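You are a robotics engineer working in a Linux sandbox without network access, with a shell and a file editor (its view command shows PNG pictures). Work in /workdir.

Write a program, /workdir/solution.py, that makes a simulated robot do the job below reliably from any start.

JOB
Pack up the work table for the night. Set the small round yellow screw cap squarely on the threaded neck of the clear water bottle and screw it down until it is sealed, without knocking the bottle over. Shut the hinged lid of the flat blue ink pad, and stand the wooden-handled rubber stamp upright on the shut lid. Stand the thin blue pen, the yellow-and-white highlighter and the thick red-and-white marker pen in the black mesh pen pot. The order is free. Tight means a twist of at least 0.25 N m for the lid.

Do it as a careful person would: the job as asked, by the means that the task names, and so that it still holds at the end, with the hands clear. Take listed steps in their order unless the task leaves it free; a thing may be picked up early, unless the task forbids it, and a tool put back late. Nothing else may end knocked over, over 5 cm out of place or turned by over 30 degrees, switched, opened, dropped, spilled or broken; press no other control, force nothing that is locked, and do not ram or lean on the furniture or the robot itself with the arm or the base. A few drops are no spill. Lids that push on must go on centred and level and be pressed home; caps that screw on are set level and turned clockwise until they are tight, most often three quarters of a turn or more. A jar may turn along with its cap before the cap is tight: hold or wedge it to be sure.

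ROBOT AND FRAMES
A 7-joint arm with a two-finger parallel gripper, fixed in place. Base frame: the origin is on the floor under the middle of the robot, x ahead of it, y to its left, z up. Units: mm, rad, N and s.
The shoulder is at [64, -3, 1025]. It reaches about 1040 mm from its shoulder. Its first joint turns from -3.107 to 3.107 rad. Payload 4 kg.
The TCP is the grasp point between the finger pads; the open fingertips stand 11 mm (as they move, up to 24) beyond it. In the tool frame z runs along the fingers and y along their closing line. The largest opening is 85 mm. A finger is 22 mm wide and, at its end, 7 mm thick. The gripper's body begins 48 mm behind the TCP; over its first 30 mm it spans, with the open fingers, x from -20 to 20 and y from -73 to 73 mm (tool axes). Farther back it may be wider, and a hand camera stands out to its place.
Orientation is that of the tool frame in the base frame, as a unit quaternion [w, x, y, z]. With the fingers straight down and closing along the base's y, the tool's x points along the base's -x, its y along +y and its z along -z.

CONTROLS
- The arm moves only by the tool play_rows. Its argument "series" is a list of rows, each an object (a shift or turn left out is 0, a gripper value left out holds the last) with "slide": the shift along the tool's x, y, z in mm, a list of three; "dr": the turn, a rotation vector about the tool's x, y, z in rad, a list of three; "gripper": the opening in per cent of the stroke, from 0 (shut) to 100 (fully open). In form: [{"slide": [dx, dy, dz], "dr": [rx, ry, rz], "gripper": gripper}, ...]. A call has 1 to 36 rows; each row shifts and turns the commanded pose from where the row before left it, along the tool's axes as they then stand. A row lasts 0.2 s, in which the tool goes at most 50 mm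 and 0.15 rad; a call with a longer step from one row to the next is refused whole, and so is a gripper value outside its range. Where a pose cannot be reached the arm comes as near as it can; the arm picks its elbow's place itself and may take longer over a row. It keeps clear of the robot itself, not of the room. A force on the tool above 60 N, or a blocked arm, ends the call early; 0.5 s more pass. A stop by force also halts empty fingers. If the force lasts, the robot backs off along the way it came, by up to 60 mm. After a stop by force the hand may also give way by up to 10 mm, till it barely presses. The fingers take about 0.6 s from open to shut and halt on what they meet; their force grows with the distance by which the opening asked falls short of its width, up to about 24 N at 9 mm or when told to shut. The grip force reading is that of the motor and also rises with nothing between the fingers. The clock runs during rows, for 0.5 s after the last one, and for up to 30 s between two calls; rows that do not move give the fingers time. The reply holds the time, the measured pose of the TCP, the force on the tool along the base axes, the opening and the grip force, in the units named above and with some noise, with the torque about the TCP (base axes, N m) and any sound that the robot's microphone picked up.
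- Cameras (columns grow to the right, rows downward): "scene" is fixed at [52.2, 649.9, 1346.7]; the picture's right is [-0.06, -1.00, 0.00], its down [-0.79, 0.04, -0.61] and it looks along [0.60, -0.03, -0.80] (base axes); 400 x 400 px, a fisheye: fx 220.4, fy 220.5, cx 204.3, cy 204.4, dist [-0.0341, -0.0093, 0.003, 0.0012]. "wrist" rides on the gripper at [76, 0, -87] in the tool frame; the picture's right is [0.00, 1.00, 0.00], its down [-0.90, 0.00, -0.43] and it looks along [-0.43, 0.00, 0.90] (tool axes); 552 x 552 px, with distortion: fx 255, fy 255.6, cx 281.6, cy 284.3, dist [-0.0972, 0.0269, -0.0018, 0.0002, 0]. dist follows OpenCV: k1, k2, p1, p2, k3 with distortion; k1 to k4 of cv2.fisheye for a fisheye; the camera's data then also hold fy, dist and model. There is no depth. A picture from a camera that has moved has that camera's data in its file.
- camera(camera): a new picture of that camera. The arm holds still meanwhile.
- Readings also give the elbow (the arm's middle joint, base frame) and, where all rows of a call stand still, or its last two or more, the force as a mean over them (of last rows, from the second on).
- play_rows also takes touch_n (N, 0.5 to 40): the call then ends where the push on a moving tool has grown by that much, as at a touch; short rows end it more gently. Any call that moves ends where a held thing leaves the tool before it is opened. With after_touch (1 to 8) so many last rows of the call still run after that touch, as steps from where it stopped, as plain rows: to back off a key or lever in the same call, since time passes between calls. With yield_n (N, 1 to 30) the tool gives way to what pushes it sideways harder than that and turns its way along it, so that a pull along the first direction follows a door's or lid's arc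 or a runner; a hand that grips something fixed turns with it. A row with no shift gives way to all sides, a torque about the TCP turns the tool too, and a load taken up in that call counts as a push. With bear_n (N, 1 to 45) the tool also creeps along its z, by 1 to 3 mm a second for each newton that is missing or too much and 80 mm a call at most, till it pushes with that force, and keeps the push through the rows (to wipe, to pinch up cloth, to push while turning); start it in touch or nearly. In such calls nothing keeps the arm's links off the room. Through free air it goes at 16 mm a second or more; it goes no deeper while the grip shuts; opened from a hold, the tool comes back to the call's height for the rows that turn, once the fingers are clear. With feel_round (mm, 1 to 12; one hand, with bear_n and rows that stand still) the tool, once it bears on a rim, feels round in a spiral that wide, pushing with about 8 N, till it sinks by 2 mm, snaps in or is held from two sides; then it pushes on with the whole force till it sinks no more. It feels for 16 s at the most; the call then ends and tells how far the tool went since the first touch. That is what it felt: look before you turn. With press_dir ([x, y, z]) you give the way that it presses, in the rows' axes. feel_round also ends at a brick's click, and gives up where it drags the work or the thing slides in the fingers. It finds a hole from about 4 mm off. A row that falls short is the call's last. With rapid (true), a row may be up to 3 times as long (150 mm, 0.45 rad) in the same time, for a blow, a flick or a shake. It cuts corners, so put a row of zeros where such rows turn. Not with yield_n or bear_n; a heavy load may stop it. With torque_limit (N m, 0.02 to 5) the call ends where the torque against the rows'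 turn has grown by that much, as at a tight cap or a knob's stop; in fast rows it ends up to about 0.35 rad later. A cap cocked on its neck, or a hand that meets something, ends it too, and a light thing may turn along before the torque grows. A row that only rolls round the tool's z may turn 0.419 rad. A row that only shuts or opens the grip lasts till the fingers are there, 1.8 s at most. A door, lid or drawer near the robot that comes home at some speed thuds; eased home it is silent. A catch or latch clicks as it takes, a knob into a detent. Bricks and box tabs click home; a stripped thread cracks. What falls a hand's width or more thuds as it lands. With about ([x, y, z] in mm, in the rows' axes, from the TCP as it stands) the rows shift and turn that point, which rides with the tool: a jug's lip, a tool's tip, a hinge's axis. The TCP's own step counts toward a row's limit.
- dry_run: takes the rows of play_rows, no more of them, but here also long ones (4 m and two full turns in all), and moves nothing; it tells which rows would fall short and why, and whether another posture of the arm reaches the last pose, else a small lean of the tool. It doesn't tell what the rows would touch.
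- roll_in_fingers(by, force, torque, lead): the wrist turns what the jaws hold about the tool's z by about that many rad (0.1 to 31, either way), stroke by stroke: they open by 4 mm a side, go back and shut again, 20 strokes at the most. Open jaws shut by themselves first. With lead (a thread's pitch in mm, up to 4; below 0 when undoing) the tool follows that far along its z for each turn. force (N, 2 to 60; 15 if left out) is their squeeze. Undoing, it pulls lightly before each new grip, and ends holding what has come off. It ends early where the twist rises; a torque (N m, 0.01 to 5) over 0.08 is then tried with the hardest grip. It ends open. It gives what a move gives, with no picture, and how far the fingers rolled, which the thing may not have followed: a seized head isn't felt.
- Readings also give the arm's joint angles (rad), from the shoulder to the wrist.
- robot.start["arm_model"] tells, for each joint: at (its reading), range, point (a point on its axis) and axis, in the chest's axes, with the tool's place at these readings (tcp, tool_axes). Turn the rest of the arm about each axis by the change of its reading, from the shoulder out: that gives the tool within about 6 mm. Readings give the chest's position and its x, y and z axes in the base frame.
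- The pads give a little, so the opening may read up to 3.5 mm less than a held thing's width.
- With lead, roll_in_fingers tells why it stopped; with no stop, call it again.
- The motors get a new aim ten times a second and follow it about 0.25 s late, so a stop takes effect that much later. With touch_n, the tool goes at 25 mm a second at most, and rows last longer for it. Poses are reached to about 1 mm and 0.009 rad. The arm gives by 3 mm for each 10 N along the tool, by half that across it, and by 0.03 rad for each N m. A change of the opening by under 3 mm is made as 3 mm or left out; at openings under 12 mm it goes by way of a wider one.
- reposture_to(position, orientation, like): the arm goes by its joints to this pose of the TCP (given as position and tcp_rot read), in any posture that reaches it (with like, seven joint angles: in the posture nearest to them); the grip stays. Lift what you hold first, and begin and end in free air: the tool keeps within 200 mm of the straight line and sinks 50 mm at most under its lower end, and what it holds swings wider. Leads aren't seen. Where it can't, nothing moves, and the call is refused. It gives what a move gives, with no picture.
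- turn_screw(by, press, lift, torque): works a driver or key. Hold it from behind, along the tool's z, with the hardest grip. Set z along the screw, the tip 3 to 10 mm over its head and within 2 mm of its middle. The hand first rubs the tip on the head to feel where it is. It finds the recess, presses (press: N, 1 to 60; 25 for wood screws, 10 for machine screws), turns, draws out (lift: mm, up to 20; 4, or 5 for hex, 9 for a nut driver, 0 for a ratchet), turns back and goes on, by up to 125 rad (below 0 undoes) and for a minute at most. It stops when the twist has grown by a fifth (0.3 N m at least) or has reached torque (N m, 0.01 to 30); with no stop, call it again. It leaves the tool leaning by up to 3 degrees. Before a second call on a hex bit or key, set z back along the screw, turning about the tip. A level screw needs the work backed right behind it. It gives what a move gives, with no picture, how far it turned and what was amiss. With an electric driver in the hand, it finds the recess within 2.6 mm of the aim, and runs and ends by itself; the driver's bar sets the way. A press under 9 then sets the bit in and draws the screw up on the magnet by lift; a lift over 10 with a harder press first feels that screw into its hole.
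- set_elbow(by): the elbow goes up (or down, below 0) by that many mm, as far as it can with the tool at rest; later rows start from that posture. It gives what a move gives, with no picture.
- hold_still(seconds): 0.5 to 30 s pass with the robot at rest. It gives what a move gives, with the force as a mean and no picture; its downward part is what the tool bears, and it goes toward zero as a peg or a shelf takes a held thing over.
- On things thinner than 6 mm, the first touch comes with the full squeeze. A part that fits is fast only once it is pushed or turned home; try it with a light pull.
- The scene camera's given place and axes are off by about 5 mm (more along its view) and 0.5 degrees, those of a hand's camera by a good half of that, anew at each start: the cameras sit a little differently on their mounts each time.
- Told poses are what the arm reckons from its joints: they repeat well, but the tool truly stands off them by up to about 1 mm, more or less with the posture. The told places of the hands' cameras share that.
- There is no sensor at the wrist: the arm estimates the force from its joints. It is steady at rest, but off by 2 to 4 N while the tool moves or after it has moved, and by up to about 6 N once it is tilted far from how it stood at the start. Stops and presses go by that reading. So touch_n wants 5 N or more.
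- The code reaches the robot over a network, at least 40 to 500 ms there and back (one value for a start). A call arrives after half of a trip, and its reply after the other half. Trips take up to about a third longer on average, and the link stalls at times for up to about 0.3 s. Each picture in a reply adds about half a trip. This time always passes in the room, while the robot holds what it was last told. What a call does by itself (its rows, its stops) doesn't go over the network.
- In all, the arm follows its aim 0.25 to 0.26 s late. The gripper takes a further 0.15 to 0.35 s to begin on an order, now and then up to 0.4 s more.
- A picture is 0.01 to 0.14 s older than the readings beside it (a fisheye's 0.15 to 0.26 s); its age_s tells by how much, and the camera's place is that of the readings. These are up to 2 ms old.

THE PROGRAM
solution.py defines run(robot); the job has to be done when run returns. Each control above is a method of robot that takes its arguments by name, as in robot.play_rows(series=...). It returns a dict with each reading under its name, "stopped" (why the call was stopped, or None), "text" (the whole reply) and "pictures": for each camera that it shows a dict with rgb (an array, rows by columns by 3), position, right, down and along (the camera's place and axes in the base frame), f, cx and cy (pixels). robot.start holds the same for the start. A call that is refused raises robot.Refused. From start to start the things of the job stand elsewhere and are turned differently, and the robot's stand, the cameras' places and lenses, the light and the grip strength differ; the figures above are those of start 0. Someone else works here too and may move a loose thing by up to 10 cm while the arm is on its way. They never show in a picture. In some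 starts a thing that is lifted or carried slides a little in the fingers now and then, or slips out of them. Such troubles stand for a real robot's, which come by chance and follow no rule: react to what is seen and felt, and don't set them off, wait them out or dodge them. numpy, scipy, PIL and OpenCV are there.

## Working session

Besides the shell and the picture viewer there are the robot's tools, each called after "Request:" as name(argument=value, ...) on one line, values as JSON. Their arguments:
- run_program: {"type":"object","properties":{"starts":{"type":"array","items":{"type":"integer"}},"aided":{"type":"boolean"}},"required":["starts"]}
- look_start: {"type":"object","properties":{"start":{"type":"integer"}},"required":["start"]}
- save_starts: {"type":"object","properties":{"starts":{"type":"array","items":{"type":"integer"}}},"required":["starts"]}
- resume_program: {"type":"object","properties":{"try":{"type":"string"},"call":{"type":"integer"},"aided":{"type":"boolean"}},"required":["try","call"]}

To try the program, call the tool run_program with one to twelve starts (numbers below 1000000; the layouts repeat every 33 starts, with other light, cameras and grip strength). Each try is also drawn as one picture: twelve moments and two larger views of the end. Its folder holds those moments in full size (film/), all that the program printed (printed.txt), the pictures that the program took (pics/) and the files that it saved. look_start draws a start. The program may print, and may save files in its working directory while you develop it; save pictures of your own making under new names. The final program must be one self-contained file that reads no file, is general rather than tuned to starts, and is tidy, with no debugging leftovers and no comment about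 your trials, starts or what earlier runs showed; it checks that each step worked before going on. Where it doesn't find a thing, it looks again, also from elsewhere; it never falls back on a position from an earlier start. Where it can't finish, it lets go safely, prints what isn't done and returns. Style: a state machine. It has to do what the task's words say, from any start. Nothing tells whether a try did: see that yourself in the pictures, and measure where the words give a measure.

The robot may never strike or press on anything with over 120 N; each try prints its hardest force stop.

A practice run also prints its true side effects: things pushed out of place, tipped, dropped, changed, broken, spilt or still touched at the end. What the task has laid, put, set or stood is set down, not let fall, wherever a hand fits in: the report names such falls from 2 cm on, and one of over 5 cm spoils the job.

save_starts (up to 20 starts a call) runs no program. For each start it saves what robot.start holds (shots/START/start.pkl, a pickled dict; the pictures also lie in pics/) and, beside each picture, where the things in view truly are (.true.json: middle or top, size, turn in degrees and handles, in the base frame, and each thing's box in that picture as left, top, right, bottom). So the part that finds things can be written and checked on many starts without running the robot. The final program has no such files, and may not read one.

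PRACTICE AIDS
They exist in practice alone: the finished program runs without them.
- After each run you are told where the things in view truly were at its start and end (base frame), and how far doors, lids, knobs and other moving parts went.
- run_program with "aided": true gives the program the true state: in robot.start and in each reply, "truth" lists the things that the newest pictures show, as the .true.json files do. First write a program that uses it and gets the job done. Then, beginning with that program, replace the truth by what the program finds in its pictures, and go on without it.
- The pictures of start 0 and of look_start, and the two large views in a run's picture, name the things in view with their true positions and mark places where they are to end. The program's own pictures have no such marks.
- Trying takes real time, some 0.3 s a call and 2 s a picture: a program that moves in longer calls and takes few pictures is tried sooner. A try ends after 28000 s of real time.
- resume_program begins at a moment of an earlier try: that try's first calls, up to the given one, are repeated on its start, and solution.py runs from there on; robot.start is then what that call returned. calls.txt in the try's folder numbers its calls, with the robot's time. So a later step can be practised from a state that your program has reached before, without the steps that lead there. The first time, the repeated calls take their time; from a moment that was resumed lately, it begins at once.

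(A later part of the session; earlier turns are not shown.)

```bash
cd /workdir && cat src/80_job.py
```

```text
# ---------------------------------------------------------------------------- ways to handle the things

PEN_GRIPS = (114.0, 102.0, 85.0, 65.0, 45.0, 25.0)
FLIP_TILT = 0.95
NUDGE = 75.0


def grasps(seen):
    """Ways to grip a loose thing as it rests: each a cost, and poses of the hand that all hold it alike."""
    form, origin, axis = seen.form, seen.pose.p, seen.pose.R[:, 2]
    tip = fingertip(form.width)
    if form is STAMP:
        for tilt in (0.0, 0.25, 0.45, 0.65, 0.85, -0.4):
            yield 3.0 * abs(tilt), [Pose.putting((0.0, 0.0, 6.0), origin, aimed(heading, tilt)) for heading in HEADINGS]
    elif form in (CAP, OPEN_CAP):
        for tilt in (0.0, 0.25, 0.4, 0.55, 0.7, FLIP_TILT, -0.3, -0.55):
            inset = FINGER_HALF_WIDTH * max(1.0 - abs(tilt) / 0.7, 0.1)
            point = ((inset - FINGER_HALF_WIDTH) * np.sign(tilt), 0.0, tip)
            place = at_height(origin, seen.support + 1.5 + inset * math.sin(abs(tilt)))
            yield 8.0 * abs(tilt) + 4.0 * (tilt < 0.0), [Pose.putting(point, place, aimed(heading, tilt))
                                                         for heading in HEADINGS]
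    elif form is CAP_ON_EDGE:
        for side, tilt in itertools.product((1.0, -1.0), (FLIP_TILT, 0.0, 0.45, -0.45)):
            point = (6.0, 0.0, tip) if tilt == FLIP_TILT else (0.0, 0.0, tip - 8.0)
            yield 4.0 - 3.0 * side - tilt, [Pose.putting(point, origin - 2.0 * side * axis,
                                                         aimed(bearing(-side * axis), tilt))]
    elif form in PENS:
        for grip, end, tilt in itertools.product(PEN_GRIPS, (-1.0, 1.0), (0.0, 0.3, 0.45, 0.6, 0.85, -0.4)):
            if end * axis[2] < 0.4:
                cost = (PEN_GRIPS[0] - grip) / 6.0 + 0.5 * ((end > 0) != (form is THIN_PEN)) + 3.0 * abs(tilt - 0.45)
                place = origin + (form.radius - grip) * end * axis - (form.rest - 1.0) * UP
                yield cost, [Pose.putting((-FINGER_HALF_WIDTH * np.sign(tilt), 0.0, tip), place,
                                          aimed(bearing(end * axis), tilt))]
    else:
        for side, tilt in itertools.product((1.0, -1.0), (-0.65, -0.45, -0.25, 0.0, 0.45, 0.65, 0.85, 1.0)):
            depth = (form.rest - 1.5 - FINGER_HALF_WIDTH * abs(math.sin(tilt))) / math.cos(tilt)
            yield 2.0 * abs(tilt + 0.6 if side > 0 else tilt - 0.85) + (side < 0), [
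                Pose.putting((0.0, 0.0, tip - depth), origin, aimed(bearing(side * axis), tilt))]


def pick_path(grasp):
    return [grasp.backed(110.0), grasp.raised(28.0), grasp, grasp.raised(30.0), grasp.raised(30.0).backed(60.0)]


def centring_paths(grasp, cap):
    """Paths that first grip the cap at right angles to the grasp that lifts it, leaning alike or from straight above."""
    above = Pose.putting((0.0, 0.0, fingertip(CAP.width)), cap - 5.0 * UP, aimed(bearing(grasp.R[:, 0])))
    for along, side in itertools.product((grasp, above), (-1.0, 1.0)):
        across, half = (along.swung(side * share * math.pi * UP, cap) for share in (0.5, 0.25))
        yield [*pick_path(across)[:3], half, along, *pick_path(grasp)[2:]]


def stroke(middle, about, span):
    """The poses of one clockwise stroke about an upright axis, with middle halfway through."""
    return [middle.swung(-angle * UP, about) for angle in np.linspace(-span / 2, span / 2, 3 + int(span / 0.7))]


def looks_at_neck(neck, R):
    """Three poses over the neck that differ by quarter turns about the hand's axis; the last has orientation R."""
    look = Pose.putting((0.0, 0.0, 92.0), neck, R)
    return [look.swung(share * math.pi * R[:, 2], look.p) for share in (1.0, 0.5, 0.0)]


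def lid_ways(scene):
    """Come down behind the lid with shut fingers, and follow it round its hinge; press a fallen lid in its middle."""
    seen = scene.known[PAD]
    opened, lever = (seen.lid, 58.0) if seen.form is PAD and seen.lid > 0.3 else (0.0, LID_REACH / 2)
    tip = box((-FINGER_HALF_WIDTH, FINGER_HALF_WIDTH), (-7.5, 7.5), (fingertip(0.0) - 12.0, fingertip(0.0)))
    back = seen.pose.carrying(lid_pose(min(opened, math.pi / 2))).R[:, 2]
    plans = []
    for quarter, tilt in itertools.product(np.arange(0.0, 4.0, 0.5), (0.0, -0.25, 0.25, -0.5, 0.5, 0.7)):
        heading = seen.heading + quarter * math.pi / 2
        R, arc = aimed(heading, tilt), []
        for angle in np.linspace(opened, 0.0, 2 + int(5.0 * opened)):
            lid = seen.pose.carrying(lid_pose(angle))
            pose = Pose.putting((0.0, 0.0, fingertip(0.0)), lid.to_base((0.0, -lever, 0.0)), R)
            arc.append(pose.shifted((LID_THICKNESS - lid.to_tool(pose.to_base(tip))[:, 2].min()) * lid.R[:, 2]))
        over_lid = max(R[:, 2] @ back, 0.0)
        behind = arc[0].shifted((16.0 + 25.0 * over_lid) * back)
        look = Pose.putting(HAND_CAMERA, seen.pose.p + 250.0 * UP - 150.0 * math.tan(tilt) * level(heading), R)
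        plans.append(Plan([look, behind.raised(45.0), behind, *arc], 2.0 * abs(tilt) + 4.0 * over_lid + quarter % 1.0))
    return plans


def stamp_ways(scene, hold):
    """Look at the pad past the stamp, then come down on its middle."""
    plans, tilt = [], np.clip(hold.numbers[2], -0.3, 0.3)
    for heading in HEADINGS:
        stand = hold.setting(scene.place(PAD, PAD_HEIGHT + STAMP.rest), heading)
        look = Pose.putting(HAND_CAMERA, scene.place(PAD) - 290.0 * aimed(heading, tilt + 0.1)[:, 2], aimed(heading, tilt))
        above = stand.raised(30.0)
        plans.append(Plan([look, look.towards(above, 0.5), above, stand, stand.backed(70.0)]))
    return plans


def pen_standing(scene, hold, heading):
    """The hand's pose with the pen on the middle of the pot's floor, and how far the fingers are then too low."""
    middle = hold.setting(scene.place(POT, POT_FLOOR + hold.form.radius), heading, (0.0, math.pi))
    return middle, max(scene.table + POT_RIM + 4.0 - lowest_tip(middle, hold.form.width), 0.0)


def pen_ways(scene, hold):
    """Lower the pen into a free part of the pot, the fingers staying above its rim; fill it from the far side."""
    fingers, plans = np.vstack([finger_balls(hold.form.width + opened) for opened in (0.0, 12.0)]), []
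    spots = np.array([share * (POT_INSIDE - hold.form.width / 2 - 9.0) * level(angle)
                      for share in (0.5, 1.0) for angle in HEADINGS])

    def crowding(balls, scale):
        gaps = np.linalg.norm((spots[:, None] + balls[:, :3])[..., None, :2] - scene.in_pot, axis=3) - balls[:, 3:]
        return np.exp(-gaps.min(axis=(1, 2), initial=40.0) / scale)

    for heading in HEADINGS:
        middle, short = pen_standing(scene, hold, heading)
        if short > 12.0:
            return []
        hand = np.column_stack([middle.to_base(fingers[:, :3]) - scene.place(POT), fingers[:, 3]])
        costs = (6.0 * crowding(np.array([(0.0, 0.0, 0.0, hold.form.width / 2)]), 4.0)
                 + 3.0 * crowding(hand[hand[:, 2] - hand[:, 3] < PEN_TOPS], 4.0) - 0.02 * spots @ middle.R[:, 2])
        spot = spots[np.argmin(costs)]
        stand = middle.shifted(spot + short * UP)
        above = stand.raised(150.0)
        for side in (-1.0, 1.0):
            look = above.swung(-math.copysign(0.55, above.R[2, 0]) * above.R[:, 1], above.p)
            look = look.shifted(75.0 * side * above.R[:, 1])
            plans.append(Plan([look, above, stand.raised(75.0), stand, stand.backed(60.0)],
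                              min(costs.min(), 10.0), (heading, spot)))
    return plans


def cap_ways(scene, hold):
    """Look at the neck from two sides, then come down on it and turn as far as the arm can."""
    seat, plans = scene.place(BOTTLE, CAP_SEAT + CAP.rest), []
    for heading, span in itertools.product(HEADINGS, (3.8, 1.8, 0.8)):
        poses = stroke(hold.setting(seat, heading), seat, span)
        plans.append(Plan([*looks_at_neck(scene.place(BOTTLE, BOTTLE.rest), poses[0].R), poses[0].raised(25.0), *poses],
                          1.0 / span, span))
    return plans


def likeliest_seat(misses):
    """Where to try the cap next, from where the neck was seen, after it met the rim at these offsets."""
    step, clearance = 0.2, 0.7
    offsets = np.dstack(np.meshgrid(*[np.arange(-4.0, 4.1, step)] * 2, [0.0]))
    belief = np.exp(-np.linalg.norm(offsets, axis=2) / 0.7)
    for miss in misses:
        belief *= 1.0 - 0.85 * np.exp(-(np.linalg.norm((offsets - miss)[..., :2], axis=2) / clearance) ** 4)
    return offsets.reshape(-1, 3)[np.argmax(gaussian_filter(belief, 0.55 / step))]


def palm_ways(scene):
    """Press on the cap with the palm, flat or, at arm's length, with its edge; then turn."""
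    top, plans = scene.place(BOTTLE, SEALED_TOP), []
    for heading, (tilt, span) in itertools.product(HEADINGS, ((0.0, 2.0), (0.0, 0.9), (0.3, 0.9), (0.45, 0.9), (0.6, 0.9))):
        if DEV.get("tilt", tilt) != tilt: continue  #DEV
        point = PALM - (PALM_HALF_WIDTH * (tilt > 0.0), 0.0, 0.0)
        poses = stroke(Pose.putting(point, top, aimed(heading, tilt)), top, span)
        plans.append(Plan([*looks_at_neck(top, poses[0].R), poses[0].raised(15.0), *poses],
                          8.0 * tilt + 2.0 / span, (point, span)))
    return plans


def table_ways(scene, hold, form):
    """Set the thing down in this form, where it was taken or where a loose thing lay at first.

    If its form stays the same, the aim is a handier place: another one, with much room round it.
    A thing that lies has to end turned so that its best grasp can be reached.
    """
    plans, from_table = [], hold.origin[2] < scene.table + hold.form.rest + 4.0
    for place in scene.free_places + ([hold.origin] if from_table else []):
        cost = apart(place, hold.origin) / 100.0
        if form is hold.form:
            room = min(gap([(*place[:2], 0.0)], scene.posts()), 200.0)
            cost = 20.0 + 5.0 * (cost < 0.4) - room / 100.0 + scene.planner.random.uniform(0.0, 1.0)
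        for heading in HEADINGS:
            stand = hold.setting(at_height(place, scene.table + form.rest), heading, (form.pitch, -form.pitch))
            short = max(scene.table + 1.0 - lowest_tip(stand, form.width), 0.0)
            stand = stand.raised(short)
            if short < 8.0:
                plans.append(Plan([stand.raised(35.0), stand, stand.raised(35.0).backed(50.0)], cost, form))
    if form.headings > 1:
        best = [min(grasps(hold.left_at(plan.poses[1], form, scene.table)), key=lambda group: group[0])[1][0]
                for plan in plans]
        handy = {plan.detail for plan in scene.planner.rank([Plan(pick_path(grasp), detail=i) for i, grasp in enumerate(best)],
                                                            form.width + 21.0, scene.posts(), least_room=10.0)}
        plans = [replace(plan, cost=plan.cost + 8.0 * (i not in handy)) for i, plan in enumerate(plans)]
    return plans


def righting_ways(scene, hold):
    """Set a thing that has fallen over down a quarter turn nearer to upright."""
    return table_ways(scene, hold, RIGHTED[hold.form]) if hold.form in RIGHTED else []


def nudge_ways(scene, thing):
    """Push a thing that cannot be gripped where it lies towards a place with more room, with the shut fingers."""
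    seen, others = scene.known[thing], scene.posts([thing])
    own, plans = np.array(seen.form.posts_at(seen.pose)), []
    tip = fingertip(0.0)
    for direction, point in itertools.product(HEADINGS, own[[0, -1]] * 0.5 + own.mean(0) * 0.5):
        ahead = level(direction)
        gaps = [gap(own[:, :3] + distance * ahead, others) for distance in np.linspace(0.0, NUDGE, 8)]
        if min(gaps) < min(gaps[0], 15.0) - 3.0:
            continue
        behind = at_height(point, seen.support + 3.0)
        while gap([(*behind[:2], 17.0)], own) < 0.0:
            behind -= 3.0 * ahead
        end = seen.pose.p + NUDGE * ahead
        cost = (min(apart(end, place) for place in scene.free_places) + 2.0 * max(apart(end, scene.shoulder) - 560.0, 0.0)
                + 3.0 * max(scene.planner.front - end[0], 0.0) - min(gaps[-1], 100.0)) / 25.0
        for heading, tilt in itertools.product(HEADINGS, (0.0, -0.3, 0.3, -0.55, 0.55, 0.85)):
            start = Pose.putting((-FINGER_HALF_WIDTH * np.sign(tilt), 0.0, tip), behind, aimed(heading, tilt))
            stop = start.shifted(NUDGE * ahead)
            plans.append(Plan([start.backed(110.0), start.raised(45.0), start, start.towards(stop, 0.5), stop, stop.backed(60.0)],
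                              cost + 2.0 * abs(tilt) + abs(math.cos(heading - direction))))
    return plans


# ---------------------------------------------------------------------------- the job

TASKS = {PAD: "shutting the ink pad", STAMP: "standing the stamp on the pad",
         **{pen: f"standing the {pen.name} in the pot" for pen in PENS}, CAP: "sealing the bottle"}
GOALS = {PAD: PAD, CAP: BOTTLE, STAMP: PAD, **dict.fromkeys(PENS, POT)}
TRIES = 12
TIGHT = 0.25
PALM_FORCE = 48.0
THREAD_PITCH, THREAD_TURN = 4.0, 1.5 * math.pi
SEAT_TRIES = 24


class Job:
    """The state machine. Each state is a method that does one step, checks it and returns the next state.

    survey -> choose -> shut_lid
                     -> pick -> set_cap -> screw_cap -> tighten_cap
                             -> set_stamp, stand_pen, or put_down (to turn it over or to grip it better)
                             -> nudge (where it cannot be gripped)
                     -> search (for a thing that is not where it was)
                     -> review, when nothing is left to do
    Each branch leads back to choose; a Trouble in any state leads there by way of recover.
    """

    def __init__(self, robot):
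        self.scene = Scene(robot)
        self.arm = self.scene.arm
        self.task = None
        self.retry = None
        self.done = set()
        self.failures = dict.fromkeys([None, *TASKS], 0)
        self.forms = {PAD: PAD, BOTTLE: BOTTLE, POT: POT}
        self.screwed = 0.0
        self.span = 0.0

    def run(self):
        state = self.survey
        while state:
            say("==", state.__name__, self.task.name if self.task else "")  #DEV
            try:
                state = state()
            except Trouble as trouble:
                print(f"Trouble with {TASKS.get(self.task, 'looking round')}: {trouble}.")
                say("TROUBLE", trouble)  #DEV
                self.failures[self.task] += 1
                state = self.recover if self.failures[self.task] < TRIES + 3 else None
                if DEV.get("stop"): return  #DEV
        self.let_go()
        for task, words in TASKS.items():
            if task.name not in DEV.get("tasks", [task.name]): continue  #DEV
            if task not in self.done:
                print(f"Not done: {words}.")

    # ---- choosing what to do

    def survey(self):
        scene = self.scene
        views = scene.survey()
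        for thing in (BOTTLE, POT, *TASKS):
            scene.accept(thing, search([thing], views, scene.table, WORK_MIDDLE, WORK_REACH))
        scene.free_places = [seen.pose.p for thing, seen in scene.known.items() if thing.width]
< truncated lines 279-412 >
...rd:
                    paths = [path for grasp in poses for path in centring_paths(grasp, seen.pose.p)] \
                        if seen.form is CAP else map(pick_path, poses)
                    direct = [Plan(path, cost + onward[0].cost + 4.0 * choice, state) for path in paths]
                    best = min([best] + [plan.cost for plan in scene.rank(direct, self.touched())[:1]])
                    plans += direct
        return plans

    def pick(self):
        arm, scene, thing = self.arm, self.scene, self.task
        arm.open_to(thing.width + 21.0)
        try:
            plan = scene.approach(thing, self.pick_ways, self.touched())
        except NoWay:
            return self.nudge
        rise = self.come_down(plan.poses[2])
        *poses, lifted, away = (pose.raised(rise) for pose in plan.poses[2:])
        if len(poses) > 1:
            self.centre_cap(poses)
        else:
            self.grip()
        scene.hold, arm.carrying = Hold(scene.known.pop(thing), arm.pose), True
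        scene.photograph()
        arm.move(lifted, 10.0)
        arm.move(away)
        self.retry = plan.detail
        return plan.detail

    def come_down(self, grasp):
        """Lower the open fingers round the thing, and return how much higher than planned they have to stay.

        Where they are to end close over what the thing lies on, they touch that first, to learn its height.
        """
        arm, scene = self.arm, self.scene
        support = scene.known[self.task].support
        low = lowest_tip(grasp, self.task.width) < support + 4.0
        goal = grasp.raised(support - lowest_tip(grasp, arm.opening)) if low else grasp
        arm.move_exactly(grasp.raised(28.0))
        scene.confirm(self.task)
        touched = (arm.feel_to(goal.raised(7.0), force=7.0, step=5.0)
                   or arm.feel_to(goal.raised(-16.0 if low else 0.0), step=1.5))
        rise = arm.pose.p[2] - goal.p[2]
        say("came down", touched, rise, arm.force)  #DEV
        if rise > 5.0:
            scene.lose(self.task, goal.p)
            scene.clutter.note_touch(arm.pose.to_base(finger_balls(arm.opening)[:4, :3]))
            raise Trouble("a finger came down on something")
        if touched and low and abs(support - scene.table) < 0.1:
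            scene.note_table(support + rise)
        elif touched and not low:
            rise += 3.0
        arm.move_exactly(grasp.raised(rise))
        return rise

    def grip(self):
        self.arm.shut()
        say("grip", self.arm.width, self.arm.force)  #DEV
        if not -4.5 < self.arm.width - self.task.width < 3.5:
            self.scene.lose(self.task, self.arm.pose.p)
            raise Trouble("the fingers did not close on it squarely")

    def centre_cap(self, poses):
        """Grip the cap twice, at right angles, so that it ends centred in the hand both ways."""
        arm, scene = self.arm, self.scene
        self.grip()
        first = arm.pose
        arm.open_to(CAP.width + 18.0)
        for pose in poses[1:]:
            arm.move(pose)
        arm.move_exactly(poses[-1])
        self.grip()
        lines = np.array([first.R[:, 1], arm.pose.R[:, 1], UP])
        x, y, _ = np.linalg.solve(lines, np.sum(lines * [first.p, arm.pose.p, scene.known[CAP].pose.p], axis=1))
        scene.known[CAP] = replace(scene.known[CAP], x=x, y=y)

    def lower(self, stand, slack):
        """Lower the held thing until it touches, which has to be within slack of the pose stand."""
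        arm = self.arm
        touched = arm.feel_to(stand.raised(8.0), step=5.0) or arm.feel_to(stand.raised(-20.0), step=1.5)
        say("lowered", touched, arm.pose.p - stand.p, arm.force)  #DEV
        if not touched or abs(arm.pose.p[2] - stand.p[2]) > slack:
            raise Trouble("it did not touch down where it should")

    def release(self, away):
        """Let go of what stands on its support, and draw the hand away by this shift."""
        arm, scene = self.arm, self.scene
        scene.lose(self.task, arm.pose.to_base(scene.hold.pose.p))
        opening, scene.hold = scene.hold.form.width + 14.0, None
        arm.open_to(opening)
        arm.withdraw(away)

    def put_down(self):
        """Set the held thing on the table, nearer to upright if that can be done, to take it up again from there."""
        arm, scene, hold = self.arm, self.scene, self.scene.hold
        plan = scene.go(righting_ways(scene, hold) + table_ways(scene, hold, hold.form))
        self.lower(plan.poses[1], 20.0)
        left = hold.left_at(arm.pose, plan.detail, scene.table)
        self.release(40.0 * UP)
        scene.known[self.task] = left
        self.failures[self.task] += plan.detail is hold.form
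        return self.choose

    def nudge(self):
        """Push the thing to where it can be gripped, and look for it there."""
        arm, scene, thing = self.arm, self.scene, self.task
        arm.shut()
        _, above, start, _, stop, _ = scene.go(nudge_ways(scene, thing), self.touched()).poses
        arm.move(above)
        place = scene.place(thing)
        scene.lose(thing, place)
        if not arm.feel_to(start.raised(-20.0), step=2.0) or arm.pose.p[2] > start.p[2] + 3.0:
            raise Trouble("the fingers do not get down beside it")
        arm.withdraw(3.5 * UP, 2.0)
        arm.feel_to(arm.aim.shifted(stop.p - start.p), force=10.0, step=4.0)
        scene.lose(thing, place + arm.pose.p - start.p)
        arm.withdraw(0.1 * (start.p - stop.p))
        arm.withdraw(-60.0 * start.R[:, 2])
        self.failures[thing] += 1
        return self.choose

    # ---- the ink pad and the stamp

    def shut_lid(self):
        arm, scene = self.arm, self.scene
        arm.shut()
        _, above, behind, *arc = scene.approach(PAD, lambda: lid_ways(scene), without=[PAD]).poses
        arm.move(above)
        if arm.feel_to(behind, force=7.0, step=5.0):
            raise Trouble("the fingers came down on something")
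        scene.confirm(PAD)
        arm.clicked = False
        arm.play([step for a, b in zip([behind, *arc], arc[:-1]) for step in (a.towards(b, 0.5), b)], touch_n=15.0)
        arm.feel_to(arc[-1].raised(-8.0), step=2.0)
        for force in (20.0, 42.0):
            arm.bear(force, [arm.aim] * 8)
            say("lid pressed", arm.force, lowest_tip(arm.pose, 0.0) - scene.table, arm.clicked)  #DEV
            if arm.clicked:
                break
        height = lowest_tip(arm.pose, 0.0) - scene.table
        arm.withdraw(50.0 * UP)
        self.change_form(PAD, SHUT_PAD)
        if abs(height - PAD_HEIGHT) > 6.0 or not scene.track(PAD, [scene.overlook(scene.place(PAD), 260.0)]):
            scene.lose(PAD, scene.place(PAD))
            raise Trouble("the lid is not shut")
        return self.finish_task

    def set_stamp(self):
        arm, scene = self.arm, self.scene
        *_, above, stand, _ = scene.approach(PAD, lambda: stamp_ways(scene, scene.hold), without=[PAD]).poses
        arm.move_exactly(above)
        scene.confirm(PAD)
        self.lower(stand, 10.0)
        self.release(-70.0 * stand.R[:, 2])
        self.change_form(PAD, STAMPED_PAD)
        if not self.stamp_stands():
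            raise Trouble("the stamp does not stand on the lid")
        return self.finish_task

    def stamp_stands(self):
        """Look whether the stamp stands upright near the middle of the shut lid."""
        scene = self.scene
        views = scene.look_round(scene.place(PAD, 40.0), 250.0)
        scene.lose(STAMP, scene.place(PAD))
        if not scene.track(PAD, views):
            scene.lose(PAD, scene.place(PAD))
            return False
        return scene.accept(STAMP, search([STAMP], views, scene.table + PAD_HEIGHT, scene.place(PAD), 15.0))

    # ---- the pens

    def stand_pen(self):
        arm, scene = self.arm, self.scene
        plan = scene.approach(POT, lambda: pen_ways(scene, scene.hold), without=[POT])
        heading, spot = plan.detail
        arm.move(plan.poses[1])
        scene.photograph()
        middle, short = pen_standing(scene, scene.hold, heading)
        stand = middle.shifted(spot + short * UP)
        if short > 15.0 or stand.off(plan.poses[3])[1] > 0.25:
            raise Trouble("the pen has slid in the fingers")
        say("spot", spot, stand.R[:, 2], len(scene.in_pot))  #DEV
        arm.move(stand.raised(150.0))
        scene.in_pot = np.vstack([scene.in_pot, spot[:2]])
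        self.lower(stand, 15.0)
        scene.confirm(POT, 18.0)
        self.release(-60.0 * stand.R[:, 2])
        if self.task not in scene.look_into_pot():
            raise Trouble("the pen is not seen in the pot")
        return self.finish_task

    # ---- the cap

    def twisting(self, start, point, course):
        """Rows that turn the hand clockwise about a point of it and press that point down.

        The course lists (angle from start, force). Each row leads the hand by as much as the arm gives under
        that force, so that nothing pushes the bottle sideways.
        """
        shift, bend = self.scene.planner.kinematics.give(self.arm.q, point)
        turned_to = [start.swung(-angle * UP, start.to_base(point)) for angle, _ in course]
        return [Pose(pose.p - force * shift, turn(-force * bend) @ pose.R) for pose, (_, force) in zip(turned_to, course)]

    def set_cap(self):
        """Feel for the height of the neck's rim; then lower the cap on the neck, until it sinks past that height."""
        arm, scene = self.arm, self.scene
        plan = scene.approach(BOTTLE, lambda: cap_ways(scene, scene.hold), without=[BOTTLE])
        scene.pinpoint(BOTTLE, plan.poses[:3])
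        heading, self.span = bearing(plan.poses[4].R[:, 0]), plan.detail
        neck = scene.place(BOTTLE, NECK_TOP + CAP.rest)
        aside = scene.hold.setting(neck + 4.0 * level(heading + math.pi / 2), heading)
        arm.move(aside.raised(20.0))
        scene.photograph()
        self.lower(aside, 12.0)
        scene.hold.note_touch(arm.pose.p[2] - aside.p[2])
        rim, misses = scene.hold.setting(neck, heading), []
        rim = rim.raised(arm.pose.p[2] - rim.p[2])
        while len(misses) < SEAT_TRIES:
            arm.withdraw(4.0 * UP, 3.0)
            arm.move_exactly(rim.raised(4.0).shifted(likeliest_seat(misses)), 5.0, within=0.6)
            touched = arm.feel_to(arm.aim.raised(-26.0), step=1.2)
            say("cap set", touched, arm.pose.p - rim.p, arm.force, rel_yaw(self))  #DEV
            if not touched:
                break
            if arm.pose.p[2] < rim.p[2] - 4.2:
                x, y, _ = arm.pose.to_base(scene.hold.pose.p)
                scene.known[BOTTLE] = replace(scene.known[BOTTLE], x=x, y=y)
                return self.screw_cap
            misses.append(arm.pose.p - rim.p)
        raise Trouble("the cap does not sit on the neck")

    def screw_cap(self):
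        """Start the cap on its thread with the fingers."""
        arm, scene = self.arm, self.scene
        start, point = arm.pose, scene.hold.pose.p
        course = [(0.0, 5.0), (0.0, 10.0)] + [(angle, 10.0) for angle in np.arange(0.0, self.span, 0.08)]
        rows = self.twisting(start, point, course + [(course[-1][0], force) for force in (5.0, 0.0)])
        arm.play([row.raised(-THREAD_PITCH * min(i * 0.08, self.span) / (2 * math.pi)) for i, row in enumerate(rows)])
        say("stroke", self.span, arm.pose.to_base(point) - scene.place(BOTTLE, CAP.rest), arm.force, rel_yaw(self))  #DEV
        self.screwed = self.span
        self.change_form(BOTTLE, CAPPED_BOTTLE)
        self.release(-60.0 * arm.pose.R[:, 2])
        return self.tighten_cap

    def tighten_cap(self):
        """Turn the cap with the palm, pressing so hard that the table holds the bottle until the cap is tight."""
        arm, scene = self.arm, self.scene
        arm.open_to(STROKE)
        plan = scene.approach(BOTTLE, lambda: palm_ways(scene), without=[BOTTLE])
        correction = scene.pinpoint(BOTTLE, plan.poses[:3])
        (point, span), look, twists = plan.detail, plan.poses[2], []
        top = scene.place(BOTTLE, SEALED_TOP)
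        for _ in range(math.ceil((max(THREAD_TURN - self.screwed, 0.0) + 5.5) / span)):
            twists += self.palm_stroke(Pose.putting(point, top, look.R), point, span)
            self.screwed += span
            arm.move(look)
            arm.rest()
            if not scene.track(BOTTLE, [scene.photograph()]):
                scene.lose(BOTTLE, top)
                raise Trouble("the cap is not seen on the bottle")
            top = scene.place(BOTTLE, SEALED_TOP) + correction
            say("twist", np.mean(twists[-12:]) if twists else 0, len(twists), top, rel_yaw(self))  #DEV
            if self.screwed > THREAD_TURN + 1.5 and len(twists) >= 12 and np.mean(twists[-12:]) > TIGHT:
                return self.finish_task
        self.failures[CAP] += TRIES // 3
        raise Trouble("the twist on the cap stays too low")

    def palm_stroke(self, start, point, span):
        """One stroke of the palm, ending over where it began. Return the twists felt in its last part.

        At arm's length the full force can be kept only while the hand moves; the twist is felt at a lesser one,
        and the table's hold on the bottle is in proportion to the force.
        """
        arm = self.arm
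        arm.move(start.backed(70.0))
        if arm.feel_to(start.raised(12.0), force=7.0, step=5.0):
            raise Trouble("a finger came down on something")
        arm.move_exactly(start.raised(12.0))
        arm.rest()
        idle = arm.twist(point)
        if not arm.feel_to(arm.aim.raised(-32.0), step=1.5) or abs(arm.pose.p[2] - start.p[2] + 2.0) > 7.0:
            raise Trouble("the palm does not meet the cap as it should")
        start = start.raised(arm.pose.p[2] - start.p[2])
        steady = min(PALM_FORCE, GREATEST_LAG / np.linalg.norm(self.scene.planner.kinematics.give(arm.q, point)[0]))
        full = max(steady, PALM_FORCE - 5.0)
        stops, twists = np.linspace(0.7 * span, 0.97 * span, round(3.0 * span)), []
        course = [*np.linspace((0.0, 0.0), (0.15 * span, steady), 11)[1:]]
        for angle in np.linspace(0.15 * span, stops[0], 1 + round(5.5 * span))[1:]:
            course.append((angle, full if 0.3 * span < angle < stops[0] else (full + steady) / 2))
        course.append((stops[0] + 0.03, steady))
        for part in [course] + [[(angle, steady)] for angle in stops[1:]]:
            if arm.play(self.twisting(start, point, part)):
                break
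            twists.append((arm.twist(point) - idle) * full / steady)
        else:
            say("palm", steady, arm.force, arm.pose.to_base(point) - start.to_base(point), idle, np.array(twists))  #DEV
            arm.play(self.twisting(start, point, np.linspace((stops[-1], steady), (span, 0.0), 9)[1:]))
        arm.withdraw(12.0 * UP, 5.0)
        arm.move(start.raised(12.0))
        arm.move(start.backed(60.0))
        return twists


def run(robot):
    Job(robot).run()
```

```bash
cd /workdir && sed -n 276,416p src/80_job.py
```

```text
        for thing in (BOTTLE, POT, *TASKS):
            scene.accept(thing, search([thing], views, scene.table, WORK_MIDDLE, WORK_REACH))
        scene.free_places = [seen.pose.p for thing, seen in scene.known.items() if thing.width]
        if not scene.free_places:
            raise Trouble("none of the loose things is to be seen")
        scene.clutter.note_views(views, scene.table, scene.posts())
        scene.planner.front = min(seen.x for seen in scene.known.values()) + 20.0
        return self.choose

    def choose(self):
        scene = self.scene
        if not scene.free_places:
            return self.survey if self.failures[None] < 3 else None
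        tasks = [task for task in TASKS if task not in self.done and self.failures[task] < TRIES
                 and (task is not STAMP or PAD in self.done)]
        tasks = [task for task in tasks if task.name in DEV.get("tasks", [task.name])]  #DEV
        if not tasks:
            self.task = None
            return self.review if self.failures[None] < 3 else None
        self.task = min(tasks, key=lambda task: self.failures[task] // 3)
        if self.missing():
            return self.search
        if self.task is PAD:
            return self.shut_lid
        return self.tighten_cap if self.task is CAP and self.forms[BOTTLE] is CAPPED_BOTTLE else self.pick

    def missing(self):
        """The things that the task needs and whose places are not known."""
        on_bottle = self.task is CAP and self.forms[BOTTLE] is CAPPED_BOTTLE
        needed = [BOTTLE] if on_bottle else [GOALS[self.task], self.task]
        return [thing for thing in needed if thing not in self.scene.known]

    def change_form(self, thing, form):
        self.forms[thing] = form
        self.scene.known[thing] = replace(self.scene.known[thing], form=form)

    def search(self):
        scene, thing = self.scene, self.missing()[0]
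        if thing in PENS and thing in scene.lost and apart(scene.lost[thing], scene.place(POT)) < 100.0:
            if thing in scene.look_into_pot():
                return self.finish_task
        forms = [self.forms[PAD]] if thing is PAD and PAD in self.done else FORMS.get(thing, [thing])
        if not scene.locate(thing, forms):
            if thing is CAP:
                scene.lose(BOTTLE, scene.place(BOTTLE))
            raise Trouble(f"the {thing.name} is not to be seen")
        if thing in self.forms:
            self.forms[thing] = scene.known[thing].form
        return self.choose

    def finish_task(self):
        self.done.add(self.task)
        return self.choose

    def review(self):
        """Look once more at all that was done, and take up again what does not hold."""
        scene = self.scene
        if CAP in self.done and not scene.track(BOTTLE, scene.look_round(scene.place(BOTTLE, SEALED_TOP), 220.0)):
            scene.lose(BOTTLE, scene.place(BOTTLE))
            return self.take_up_again([CAP])
        if STAMP in self.done and not self.stamp_stands():
            return self.take_up_again([STAMP])
        pens = self.done.intersection(PENS)
        if pens and POT not in scene.known and not scene.locate(POT, [POT]):
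            raise Trouble("the pen pot is not to be seen")
        absent = pens and pens - scene.look_into_pot()
        for pen in absent:
            scene.lose(pen, scene.place(POT))
        return self.take_up_again(absent) if absent else None

    def take_up_again(self, tasks):
        for task in tasks:
            self.done.remove(task)
            self.failures[task] += 1
        return self.choose

    def recover(self):
        """Get the hand clear. What is still held gets one more try and is then put down; what has slipped is lost."""
        arm, scene = self.arm, self.scene
        arm.carrying = False
        if scene.hold:
            arm.rest(1.0)
            arm.carrying = arm.width > EMPTY
            if not arm.carrying:
                scene.lose(self.task, arm.pose.to_base(scene.hold.pose.p))
                scene.hold = None
        elif arm.opening == 0.0 and arm.width > EMPTY:
            arm.open_to(min(arm.width + 16.0, STROKE))
        in_pot = self.task in PENS and scene.hold and POT in scene.known and apart(arm.pose.p, scene.place(POT)) < 70.0
        rise = scene.table + (280.0 if in_pot or self.near_bottle() else 110.0) - arm.pose.p[2]
        if rise > 0.0:
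            arm.withdraw(rise * UP)
        if not scene.hold:
            return self.choose
        retry, self.retry = self.retry, self.put_down
        return retry if GOALS[self.task] in scene.known else self.put_down

    def near_bottle(self):
        return BOTTLE in self.scene.known and apart(self.arm.pose.p, self.scene.place(BOTTLE)) < 50.0

    def let_go(self):
        """Should a thing still be held at the end, lower it onto whatever is below and let go."""
        arm = self.arm
        if self.scene.hold:
            arm.carrying = False
            arm.feel_to(arm.aim.raised(self.scene.table - arm.aim.p[2]), step=5.0)
            arm.open_to(self.scene.hold.form.width + 20.0)
            arm.withdraw(100.0 * UP)

    # ---- picking up and setting down

    def deliveries(self, form):
        """For a thing held in this form: how to plan the next step, what that is meant to touch, and its state."""
        righting = (righting_ways, [], self.put_down)
        if self.task is CAP:
            return [(cap_ways, [BOTTLE], self.set_cap)] if form is CAP else [righting]
        return [(stamp_ways, [PAD], self.set_stamp), righting] if self.task is STAMP else [(pen_ways, [POT], self.stand_pen)]

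    def touched(self):
        """What the fingers need not keep off when they go for the thing: itself, and the pad if it lies on that."""
        scene = self.scene
        return [self.task, PAD] if scene.known[self.task].support > scene.table + 10.0 and PAD in self.done else [self.task]

    def pick_ways(self):
        """Grasps that suit the next step as well. Failing those, any grasp, to move the thing to a better place."""
        scene, seen = self.scene, self.scene.known[self.task]
        plans, best = [], np.inf
        for cost, poses in sorted(grasps(seen), key=lambda group: group[0]):
            if best < cost + 2.0:
                break
            if not scene.rank([Plan(pick_path(grasp)) for grasp in poses], self.touched()):
                continue
            plans += [Plan(pick_path(grasp), cost + 30.0, self.put_down) for grasp in poses]
            hold = Hold(seen, poses[0])
            for choice, (ways, goal, state) in enumerate(self.deliveries(seen.form)):
                onward = scene.rank(ways(scene, hold), [self.task, *goal], hold)
                if onward:
                    paths = [path for grasp in poses for path in centring_paths(grasp, seen.pose.p)] \
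                        if seen.form is CAP else map(pick_path, poses)
                    direct = [Plan(path, cost + onward[0].cost + 4.0 * choice, state) for path in paths]
                    best = min([best] + [plan.cost for plan in scene.rank(direct, self.touched())[:1]])
```

```bash
cd /workdir && cat src/70_scene.py
```

```text
# ---------------------------------------------------------------------------- what the robot knows

# Where the camera surveys the table from: x, y, height over the shoulder, heading and tilt.
SURVEY = ((400, -80, 265, 0.0, 0.3), (400, 200, 265, 0.2, 0.3), (340, 470, 265, 0.5, 0.3),
          (520, 330, 205, 1.9, 0.0), (620, 220, 245, 0.3, 0.5), (580, 60, 205, -1.3, 0.0))
WORK_MIDDLE, WORK_REACH = (600.0, 200.0), 600.0
HEADINGS = np.linspace(0.0, 2 * math.pi, 18, endpoint=False)


class Clutter:
    """A map of where the fingers should not come down: where the table top is not bare, or where they met something."""

    STEP = 4.0

    def __init__(self):
        offsets = np.arange(-WORK_REACH, WORK_REACH, self.STEP)
        self.cells = np.dstack(np.meshgrid(WORK_MIDDLE[0] + offsets, WORK_MIDDLE[1] + offsets))
        self.weights = np.zeros(self.cells.shape[:2], np.float32)

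    def near(self, place, radius):
        return np.linalg.norm(self.cells - place[:2], axis=2) < radius

    def note_views(self, views, table, posts):
        """Mark what no view shows as bare wood, apart from the job's own things."""
        spots = np.dstack([self.cells, np.full(self.weights.shape, table)])
        covered = np.max([sample(view.evidence[COLOURS.index("wood")], view.project(spots)) for view in views], 0) <= 0.0
        for post in posts:
            covered &= ~self.near(post, post[2] + 6.0)
        solid = cv2.erode(covered.astype(np.float32), np.ones((3, 3)))
        self.weights += cv2.GaussianBlur(cv2.dilate(solid, np.ones((9, 9))), (0, 0), 1.0)

    def note_touch(self, places):
        for place in places:
            self.weights += self.near(place, 12.0)

    def under(self, poses, balls, table):
        """The greatest weight under those of the hand's balls that come down low in these poses."""
        low = [centres[centres[:, 2] - balls[:, 3] < table + 20.0, :2]
               for centres in (pose.to_base(balls[:, :3]) for pose in poses if pose.p[2] < table + 120.0)]
        spots = np.vstack([self.cells[0, 0] - 100.0, *low])
        return float(sample(self.weights, (spots[None] - self.cells[0, 0]) / self.STEP).max())


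class Hold:
    """A thing between the fingers: x and z of its origin in tool axes, and the hand's tilt that makes it upright."""

    def __init__(self, seen, hand):
        inner = hand.seeing(seen.pose)
        self.form = seen.form
        self.origin = seen.pose.p
        self.numbers = self.as_taken = np.array([inner.p[0], inner.p[2], math.atan2(inner.R[0, 2], -inner.R[2, 2])])
        self.first_seen = None
        self.change = np.zeros(3)

    @staticmethod
    def pose_for(numbers):
        x, z, slant = numbers
        return Pose(np.array([x, 0.0, z]), aimed(0.0).T @ turn([0.0, slant, 0.0]))

    @property
    def pose(self):
        return self.pose_for(self.numbers)

    def setting(self, origin, heading, pitches=(0.0,)):
        """The hand's pose that brings the thing's origin to a place, at the handiest of these pitches."""
        tilt = min((wrapped(self.numbers[2] - pitch) for pitch in pitches), key=abs)
        return Pose.putting(self.pose.p, origin, aimed(heading, tilt))

    def left_at(self, hand, form, support):
        """How the thing rests in this form once the hand has let go of it."""
        pose = hand.carrying(self.pose)
        return Sighting(form, *pose.p[:2], support, bearing(-pose.R[:, 2]) if form.headings > 1 else 0.0)

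    def balls(self):
        return np.column_stack([self.pose.to_base(self.form.bulk[:, :3]), self.form.bulk[:, 3]])

    def watch(self, view):
        """Leave the held thing out of a view, and see how it has slid since the first view of it."""
        def shape(numbers):
            return self.form.at(view.tool.carrying(self.pose_for(numbers)))

        start = self.numbers if self.first_seen is None else self.first_seen + self.change
        seen, agreement = fit([view], shape, start, (2.0, 2.0, 0.06), least_in_sight=0.2, stiffness=3.0)
        if self.first_seen is None:
            self.first_seen = seen
        if agreement > 0.55:
            self.change = seen - self.first_seen
        if self.form in PENS:
            self.numbers = self.as_taken + self.change
        watched(self, view, seen, agreement, np.linalg.norm(np.subtract(*[view.project(np.vstack([piece for _, piece in shape(numbers)])) for numbers in (seen, start)]), axis=1).mean())  #DEV
        ball = turned((-1.0, 0.4), (-0.4, 1.0), (0.4, 1.0), (1.0, 0.4))
        view.hide([piece for _, piece in shape(self.first_seen + self.change)]
                  + [view.tool.to_base(centre) + radius * ball for *centre, radius in self.balls()])

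    def note_touch(self, early):
        """Work out a slide from how much too early the thing touched down, and how far it has gone across the view."""
        x, z, slant = self.as_taken
        down = np.array([-math.sin(slant), math.cos(slant)])
        across = np.array([z - HAND_CAMERA[2], HAND_CAMERA[0] - x])
        slide = np.linalg.solve([down, across], [early + down @ (self.numbers[:2] - (x, z)), across @ self.change[:2]])
        say("slide", early, self.change, slide)  #DEV
        self.numbers = self.as_taken + np.r_[slide, 0.0] * (np.linalg.norm(slide) > 2.2)


class Scene:
    """What has been seen of the table, the looks that keep it up to date, and the ways across it."""

    def __init__(self, robot):
        self.robot = robot
        self.arm = Arm(robot)
        kinematics = Kinematics(robot.start)
        self.shoulder = kinematics.shoulder
        self.planner = Planner(kinematics, table=self.shoulder[2] - 25.0)
        self.mount = None
        self.known = {}
        self.lost = {}
        self.clutter = Clutter()
        self.free_places = []
        self.in_pot = np.zeros((0, 2))
        self.hold = None

    @property
    def table(self):
        return self.planner.table

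    def place(self, thing, height=0.0):
        """The point at a height over the table where a thing was last seen."""
        return at_height(self.known[thing].pose.p, self.table + height)

    def note_table(self, felt):
        """Take over the table's height from a touch; the camera sits that much further along its view."""
        rise, self.planner.table = felt - self.table, felt
        self.mount[5] -= rise
        self.known = {thing: replace(seen, support=seen.support + rise) for thing, seen in self.known.items()}

    def lose(self, thing, near):
        """Note that a thing has to be looked for again, first near a place."""
        self.known.pop(thing, None)
        self.lost[thing] = at_height(near, self.table)

    # ---- getting about

    def posts(self, without=()):
        posts = [post for thing, seen in self.known.items() if thing not in without
                 for post in seen.form.posts_at(seen.pose)]
        if len(self.in_pot) and POT in self.known and POT not in without:
            posts.append((*self.place(POT)[:2], 55.0, self.table + PEN_TOPS))
        return posts

    def rank(self, plans, without=(), hold=None):
        """The plans that can be carried out with the hand as it is, or with this hold, the best first."""
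        hold = hold or self.hold
        width, load = (hold.form.width + 12.0, hold.balls()) if hold else (self.arm.width, NO_LOAD)
        balls = np.vstack([finger_balls(width), load])
        plans = [replace(plan, cost=plan.cost + 8.0 * self.clutter.under(plan.poses, balls, self.table)) for plan in plans]
        return self.planner.rank(plans, width, self.posts(without), load, self.arm.q)

    def go(self, plans, without=()):
        """Go to the beginning of the best plan that there is a way to, and return that plan."""
        arm, planner = self.arm, self.planner
        load = self.hold.balls() if self.hold else NO_LOAD
        for plan in self.rank(plans, without)[:6]:
            for direct in (True, False):
                route = planner.route(arm.q, plan.posture, arm.width, load, self.posts(), direct)
                if not route:
                    break
                say("go", len(route), "room", plan.room, "cost", plan.cost, plan.posture)  #DEV
                if all(arm.take_posture(q, planner.kinematics.pose(q)) for q in route):
                    return plan
        raise NoWay("the arm has no free way there")

    # ---- looking

    def photograph(self):
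        reply = self.robot.camera(camera="wrist")
        keep(reply, self.arm, "", self)  #DEV
        view = View(reply["pictures"]["wrist"], self.arm.pose, self.arm.width)
        if self.mount is not None:
            view.set_mount(self.mount)
        if self.hold:
            self.hold.watch(view)
        return view

    def survey(self):
        """Pictures of the whole table from high up, each time from other places; the first calibrate the camera."""
        views = []
        for x, y, height, heading, tilt in SURVEY:
            camera = np.array([x, y, self.shoulder[2] + height])
            if self.mount is not None:
                camera += self.planner.random.uniform(-60.0, 60.0, 3) * (1.0, 1.0, 0.0)
            self.go([Plan([Pose.putting(HAND_CAMERA, camera - inward * level(bearing(camera)), aimed(heading, tilt))],
                          inward / 20.0) for inward in (0.0, 30.0, 60.0, 120.0)])
            views.append(self.photograph())
        if self.mount is None:
            self.mount, self.planner.table = calibrate(views)
        return views

    def overlook(self, place, distance, slant=0.0, unlike=None, across=None):
        """A picture of a place from about this distance and slant; from another side than a view, or across a heading."""
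        plans, lean = [], 0.1 if self.hold else -0.15
        for heading, tilt, further in itertools.product(HEADINGS, np.arange(-0.2, 0.9, 0.2), (0.0, 60.0, 140.0)):
            camera = place - (distance + further) * aimed(heading, tilt + lean)[:, 2]
            cost = 3.0 * abs(tilt + lean - slant) + further / 60.0
            if unlike:
                cost += max(0.0, 4.0 - 10.0 * apart(camera, unlike.camera.p) / distance)
            if across is not None:
                cost += 4.0 * abs(math.cos(heading - across))
            plans.append(Plan([Pose.putting(HAND_CAMERA, camera, aimed(heading, tilt))], cost))
        self.go(plans)
        return self.photograph()

    def look_round(self, place, distance, across=None):
        """Two pictures of a place, from above and at a slant."""
        above = self.overlook(place, distance)
        return [above, self.overlook(place, distance, 0.45 if across is None else 0.65, above, across)]

    def accept(self, thing, found):
        """Note the best of some sightings if it is good enough, and tell whether it is."""
        report(self, thing, found)  #DEV
        if not found or found[0].agreement < found[0].form.sure:
            return False
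        self.known[thing] = found[0]
        self.lost.pop(thing, None)
        self.planner.fence = max(self.planner.fence, found[0].x + 145.0)
        return True

    def track(self, thing, views):
        """Tell whether the views show a known thing, where it was or moved aside, and note where."""
        last = self.known[thing]
        found = [refine(last, views)]
        if found[0].agreement < last.form.sure + 0.15 or apart(found[0].pose.p, last.pose.p) > 6.0:
            found += search([last.form], views, last.support, last.pose.p, POSSIBLE_SHIFT + 30.0)
        return self.accept(thing, sorted(found, key=lambda one: -one.agreement * backing(one, views)))

    def locate(self, thing, forms):
        """Search for a thing near where it was lost, then all over the table; tell whether it was found."""
        near, views = self.lost.get(thing), []
        for middle, reach in ([] if near is None else [(near, 250.0)]) + [(WORK_MIDDLE, WORK_REACH)]:
            views += self.survey() if middle is WORK_MIDDLE else self.look_round(middle, 400.0)
            candidates = search(forms, views, self.table, middle, reach)
            report(self, thing, candidates)  #DEV
            for _ in range(2):
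                candidates = [one for one in candidates if one.agreement > 0.55 * one.form.sure]
                if not candidates:
                    break
                if self.inspect(thing, forms, candidates[0]):
                    return True
                candidates = [one for one in candidates if apart(one.pose.p, candidates[0].pose.p) > 45.0]
        return False

    def inspect(self, thing, forms, rough):
        """Look closely at what may be the thing, to see how it rests; tell whether it is the thing."""
        place = rough.pose.p
        views = self.look_round(place, 250.0, rough.heading if rough.form.pitch and rough.form.headings > 1 else None)
        found = [(backing(one, views), one) for one in search(forms, views, self.table, place, 45.0)]
        if thing.width:
            found += [(backing(one, views) / 1.2, one) for one in search(forms, views, self.table, place, 45.0, True)
                      if one.support > self.table - 3.0 and abs(one.pitch) < 0.6]
        found.sort(key=lambda pair: (pair[1].agreement < pair[1].form.sure, -pair[0]))
        say("inspect", *[(form_name(one.form), round(one.agreement, 2), int(b), round(float(one.support - self.table), 1), round(float(one.pitch), 2)) for b, one in found[:4]])  #DEV
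        return self.accept(thing, [one for _, one in found])

    def approach(self, thing, ways, without=()):
        """Go to the beginning of the best of ways() and look at the thing; return the plan, fitted to what is seen."""
        for _ in range(4):
            before = self.known[thing]
            plan = self.go(ways(), without)
            view = self.photograph()
            if self.track(thing, [view]):
                old, new = before.pose, self.known[thing].pose
                distance, angle = old.off(new)
                if distance < 10.0 and angle < 0.15:
                    return replace(plan, poses=[new.carrying(old.seeing(pose)) for pose in plan.poses])
            elif not self.track(thing, [self.overlook(before.pose.p, 380.0, unlike=view)]):
                self.lose(thing, before.pose.p)
                raise Trouble(f"the {thing.name} is not where it was seen")
        raise Trouble(f"the {thing.name} is not seen in one place for long")

    def confirm(self, thing, slack=8.0):
        """A last look before the hand touches: the thing has to be where it was, as far as it is in sight."""
        last, view = self.known[thing], self.photograph()
        if Window(view, last.pieces()).in_sight(last.pieces()) > 0.3:
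            seen = refine(last, [view], least_in_sight=0.1)
            say("confirm", thing.name, Window(view, last.pieces()).in_sight(last.pieces()), seen.agreement, last.pose.off(seen.pose)[0], last.pose.off(seen.pose)[1], "v%d" % DEV["n"])  #DEV
            distance, angle = last.pose.off(seen.pose)
            if seen.agreement < 0.5 * last.form.sure or distance > slack or angle > 0.15:
                raise Trouble(f"the {thing.name} has moved")
        else: say("confirm", thing.name, "NOT IN SIGHT", "v%d" % DEV["n"])  #DEV

    def pinpoint(self, thing, poses):
        """Measure a round thing from several sides of the hand's axis; the camera's own error is the same in each.

        Return the correction to what the last view alone says.
        """
        views, seen = [], []
        for pose in poses:
            self.arm.move(pose)
            self.arm.rest()
            views.append(self.photograph())
            seen.append(refine(self.known[thing], views[-1:]))

        def misfit(guess):
            place = at_height(guess, seen[0].pose.p[2])
            return np.concatenate([view.project(place) + guess[2:] - view.project(one.pose.p)
                                   for view, one in zip(views, seen)])

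        best = least_squares(misfit, [seen[0].x, seen[0].y, 0.0, 0.0])
        say("pinpoint", best.x, np.abs(best.fun).max(), [round(s.agreement, 2) for s in seen], DEV["truth"].get("water bottle", {}).get("centre"), "axis", self.arm.pose.R[:, 2])  #DEV
        if max(one.agreement for one in seen) < seen[0].form.sure or np.abs(best.fun).max() > 1.5:
            raise Trouble(f"the {thing.name} is not seen in the same place each time")
        self.known[thing] = replace(seen[0], x=best.x[0], y=best.x[1])
        return self.known[thing].pose.p - seen[-1].pose.p

    def look_into_pot(self):
        """The pens that stand in the pot; note as well which spots in it are taken."""
        views = self.look_round(self.place(POT, POT_RIM), 230.0)
        if not self.track(POT, views):
            self.lose(POT, self.place(POT))
            raise Trouble("the pen pot is not where it was seen")
        pot, areas = self.place(POT), dict.fromkeys(PENS, 0.0)
        layers = {pen: COLOURS.index(pen.pieces[0][0]) for pen in PENS}
        for view, pen in itertools.product(views, PENS):
            inside = np.zeros(view.size, np.uint8)
            fill_outline(inside, view.project(pot + turned((POT_FLOOR, 30.0), (POT_RIM, POT_INSIDE))), 1)
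            per_pixel = (np.linalg.norm(pot + POT_RIM * UP - view.camera.p) / view.focal[0]) ** 2
            areas[pen] += per_pixel * np.sum(inside & (view.evidence[layers[pen]] > 0.3))
        offsets = np.dstack(np.meshgrid(*[np.arange(-44.0, 45.0, 4.0)] * 2, [PEN_TOPS - 25.0]))
        pixels = views[0].project(pot + offsets)
        taken = np.max([sample(views[0].evidence[layer], pixels) for layer in layers.values()], axis=0) > 0.3
        self.in_pot = offsets[taken & (np.hypot(offsets[..., 0], offsets[..., 1]) < 44.0), :2]
        say("in pot", {pen.name: int(area) for pen, area in areas.items()}, len(self.in_pot))  #DEV
        return {pen for pen, area in areas.items() if area > 60.0}
```

Request:
resume_program(try="041_start4", call=42, aided=true)

```text
start 4: the program ran to its end; ended at 1489 s after 788 calls; force stops 0; side effects: stamp tipped; picture: runs/045_start4/film.png
truly, at the start (base frame, mm): water bottle middle [576.0, 181.0, 886.0], turned -98.0 degrees; ink pad lid middle [359.0, 460.0, 822.0], turned to 110.0 degrees (shut 0.0, open 180.0); rubber stamp middle [693.0, 265.0, 817.0], turned -14.0 degrees; ink pad middle [355.0, 407.0, 786.0], turned -4.0 degrees; pen middle [395.0, 101.0, 785.0], turned -166.0 degrees; pen pot middle [721.0, 97.0, 829.0], turned -49.0 degrees; highlighter middle [491.0, 3.0, 788.0], turned 0.0 degrees; marker pen middle [391.0, -51.0, 789.0], turned 0.0 degrees; lid middle [460.0, 300.0, 786.0], turned -90.0 degrees
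truly, at the end (base frame, mm): water bottle middle [575.0, 181.0, 886.0], turned 93.0 degrees; ink pad lid middle [355.0, 407.0, 794.0], turned to -0.0 degrees (shut 0.0, open 180.0); rubber stamp middle [423.0, 478.0, 794.0], turned 64.0 degrees; ink pad middle [355.0, 407.0, 786.0], turned -4.0 degrees; pen middle [491.0, 9.0, 786.0], turned -80.0 degrees; pen pot middle [721.0, 97.0, 829.0], turned -49.0 degrees; highlighter middle [464.0, 293.0, 789.0], turned 30.0 degrees; marker pen middle [385.0, -48.0, 789.0], turned -50.0 degrees; lid middle [575.0, 181.0, 990.0], turned -92.0 degrees; highlighter cap middle [441.0, 334.0, 789.0], turned 30.0 degrees; marker pen cap middle [425.0, -14.0, 789.0], turned -50.0 degrees; poetry book cover middle [680.0, 516.0, 811.0], turned to -0.0 degrees (shut 0.0, open 180.0); book middle [680.0, 512.0, 795.0], turned -90.0 degrees
truly, parts that move: ink pad lid turns from 0 (shut) to 180 (open) degrees: 110 at the start, -0 to 110 on the way, -0 at the end; poetry book cover turns from 0 (shut) to 180 (open) degrees: -0 at the start, -0 to -0 on the way, -0 at the end; desk fan vanes turns from 0 (shut) to 180 (open) degrees: -0 at the start, -0 to -0 on the way, -0 at the end; kitchen scale tare button slides from 0 (shut) to 2 (open) mm: -0 at the start, -0 to -0 on the way, -0 at the end; left table drawer slides from 0 (shut) to 330 (open) mm: 0 at the start, 0 to 0 on the way, 0 at the end; middle table drawer slides from 0 (shut) to 330 (open) mm: 0 at the start, 0 to 0 on the way, 0 at the end; spray bottle trigger turns from 0 (shut) to 20 (open) degrees: -0 at the start, -0 to -0 on the way, -0 at the end
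Trouble with shutting the ink pad: the arm has no free way there.
Trouble with shutting the ink pad: the arm has no free way there.
Trouble with shutting the ink pad: the arm has no free way there.
Trouble with shutting the ink pad: the arm has no free way there.
Trouble with shutting the ink pad: the arm has no free way there.
Trouble with shutting the ink pad: the arm has no free way there.
Trouble with standing the marker pen in the pot: it slipped out of the fingers.
Trouble with standing the thin pen in the pot: it slipped out of the fingers.
Trouble with shutting the ink pad: the arm has no free way there.
Trouble with shutting the ink pad: the arm has no free way there.
Trouble with shutting the ink pad: the arm has no free way there.
Trouble with standing the thin pen in the pot: the arm has no free way there.
Trouble with standing the thin pen in the pot: the arm has no free way there.
Trouble with standing the thin pen in the pot: the arm has no free way there.
Trouble with shutting the ink pad: the arm has no free way there.
Trouble with shutting the ink pad: the arm has no free way there.
Trouble with shutting the ink pad: the arm has no free way there.
Trouble with standing the marker pen in the pot: a finger came down on something.
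Not done: shutting the ink pad.
Not done: standing the stamp on the pad.
Not done: standing the marker pen in the pot.
Not done: standing the highlighter in the pot.
Not done: standing the thin pen in the pot.
```

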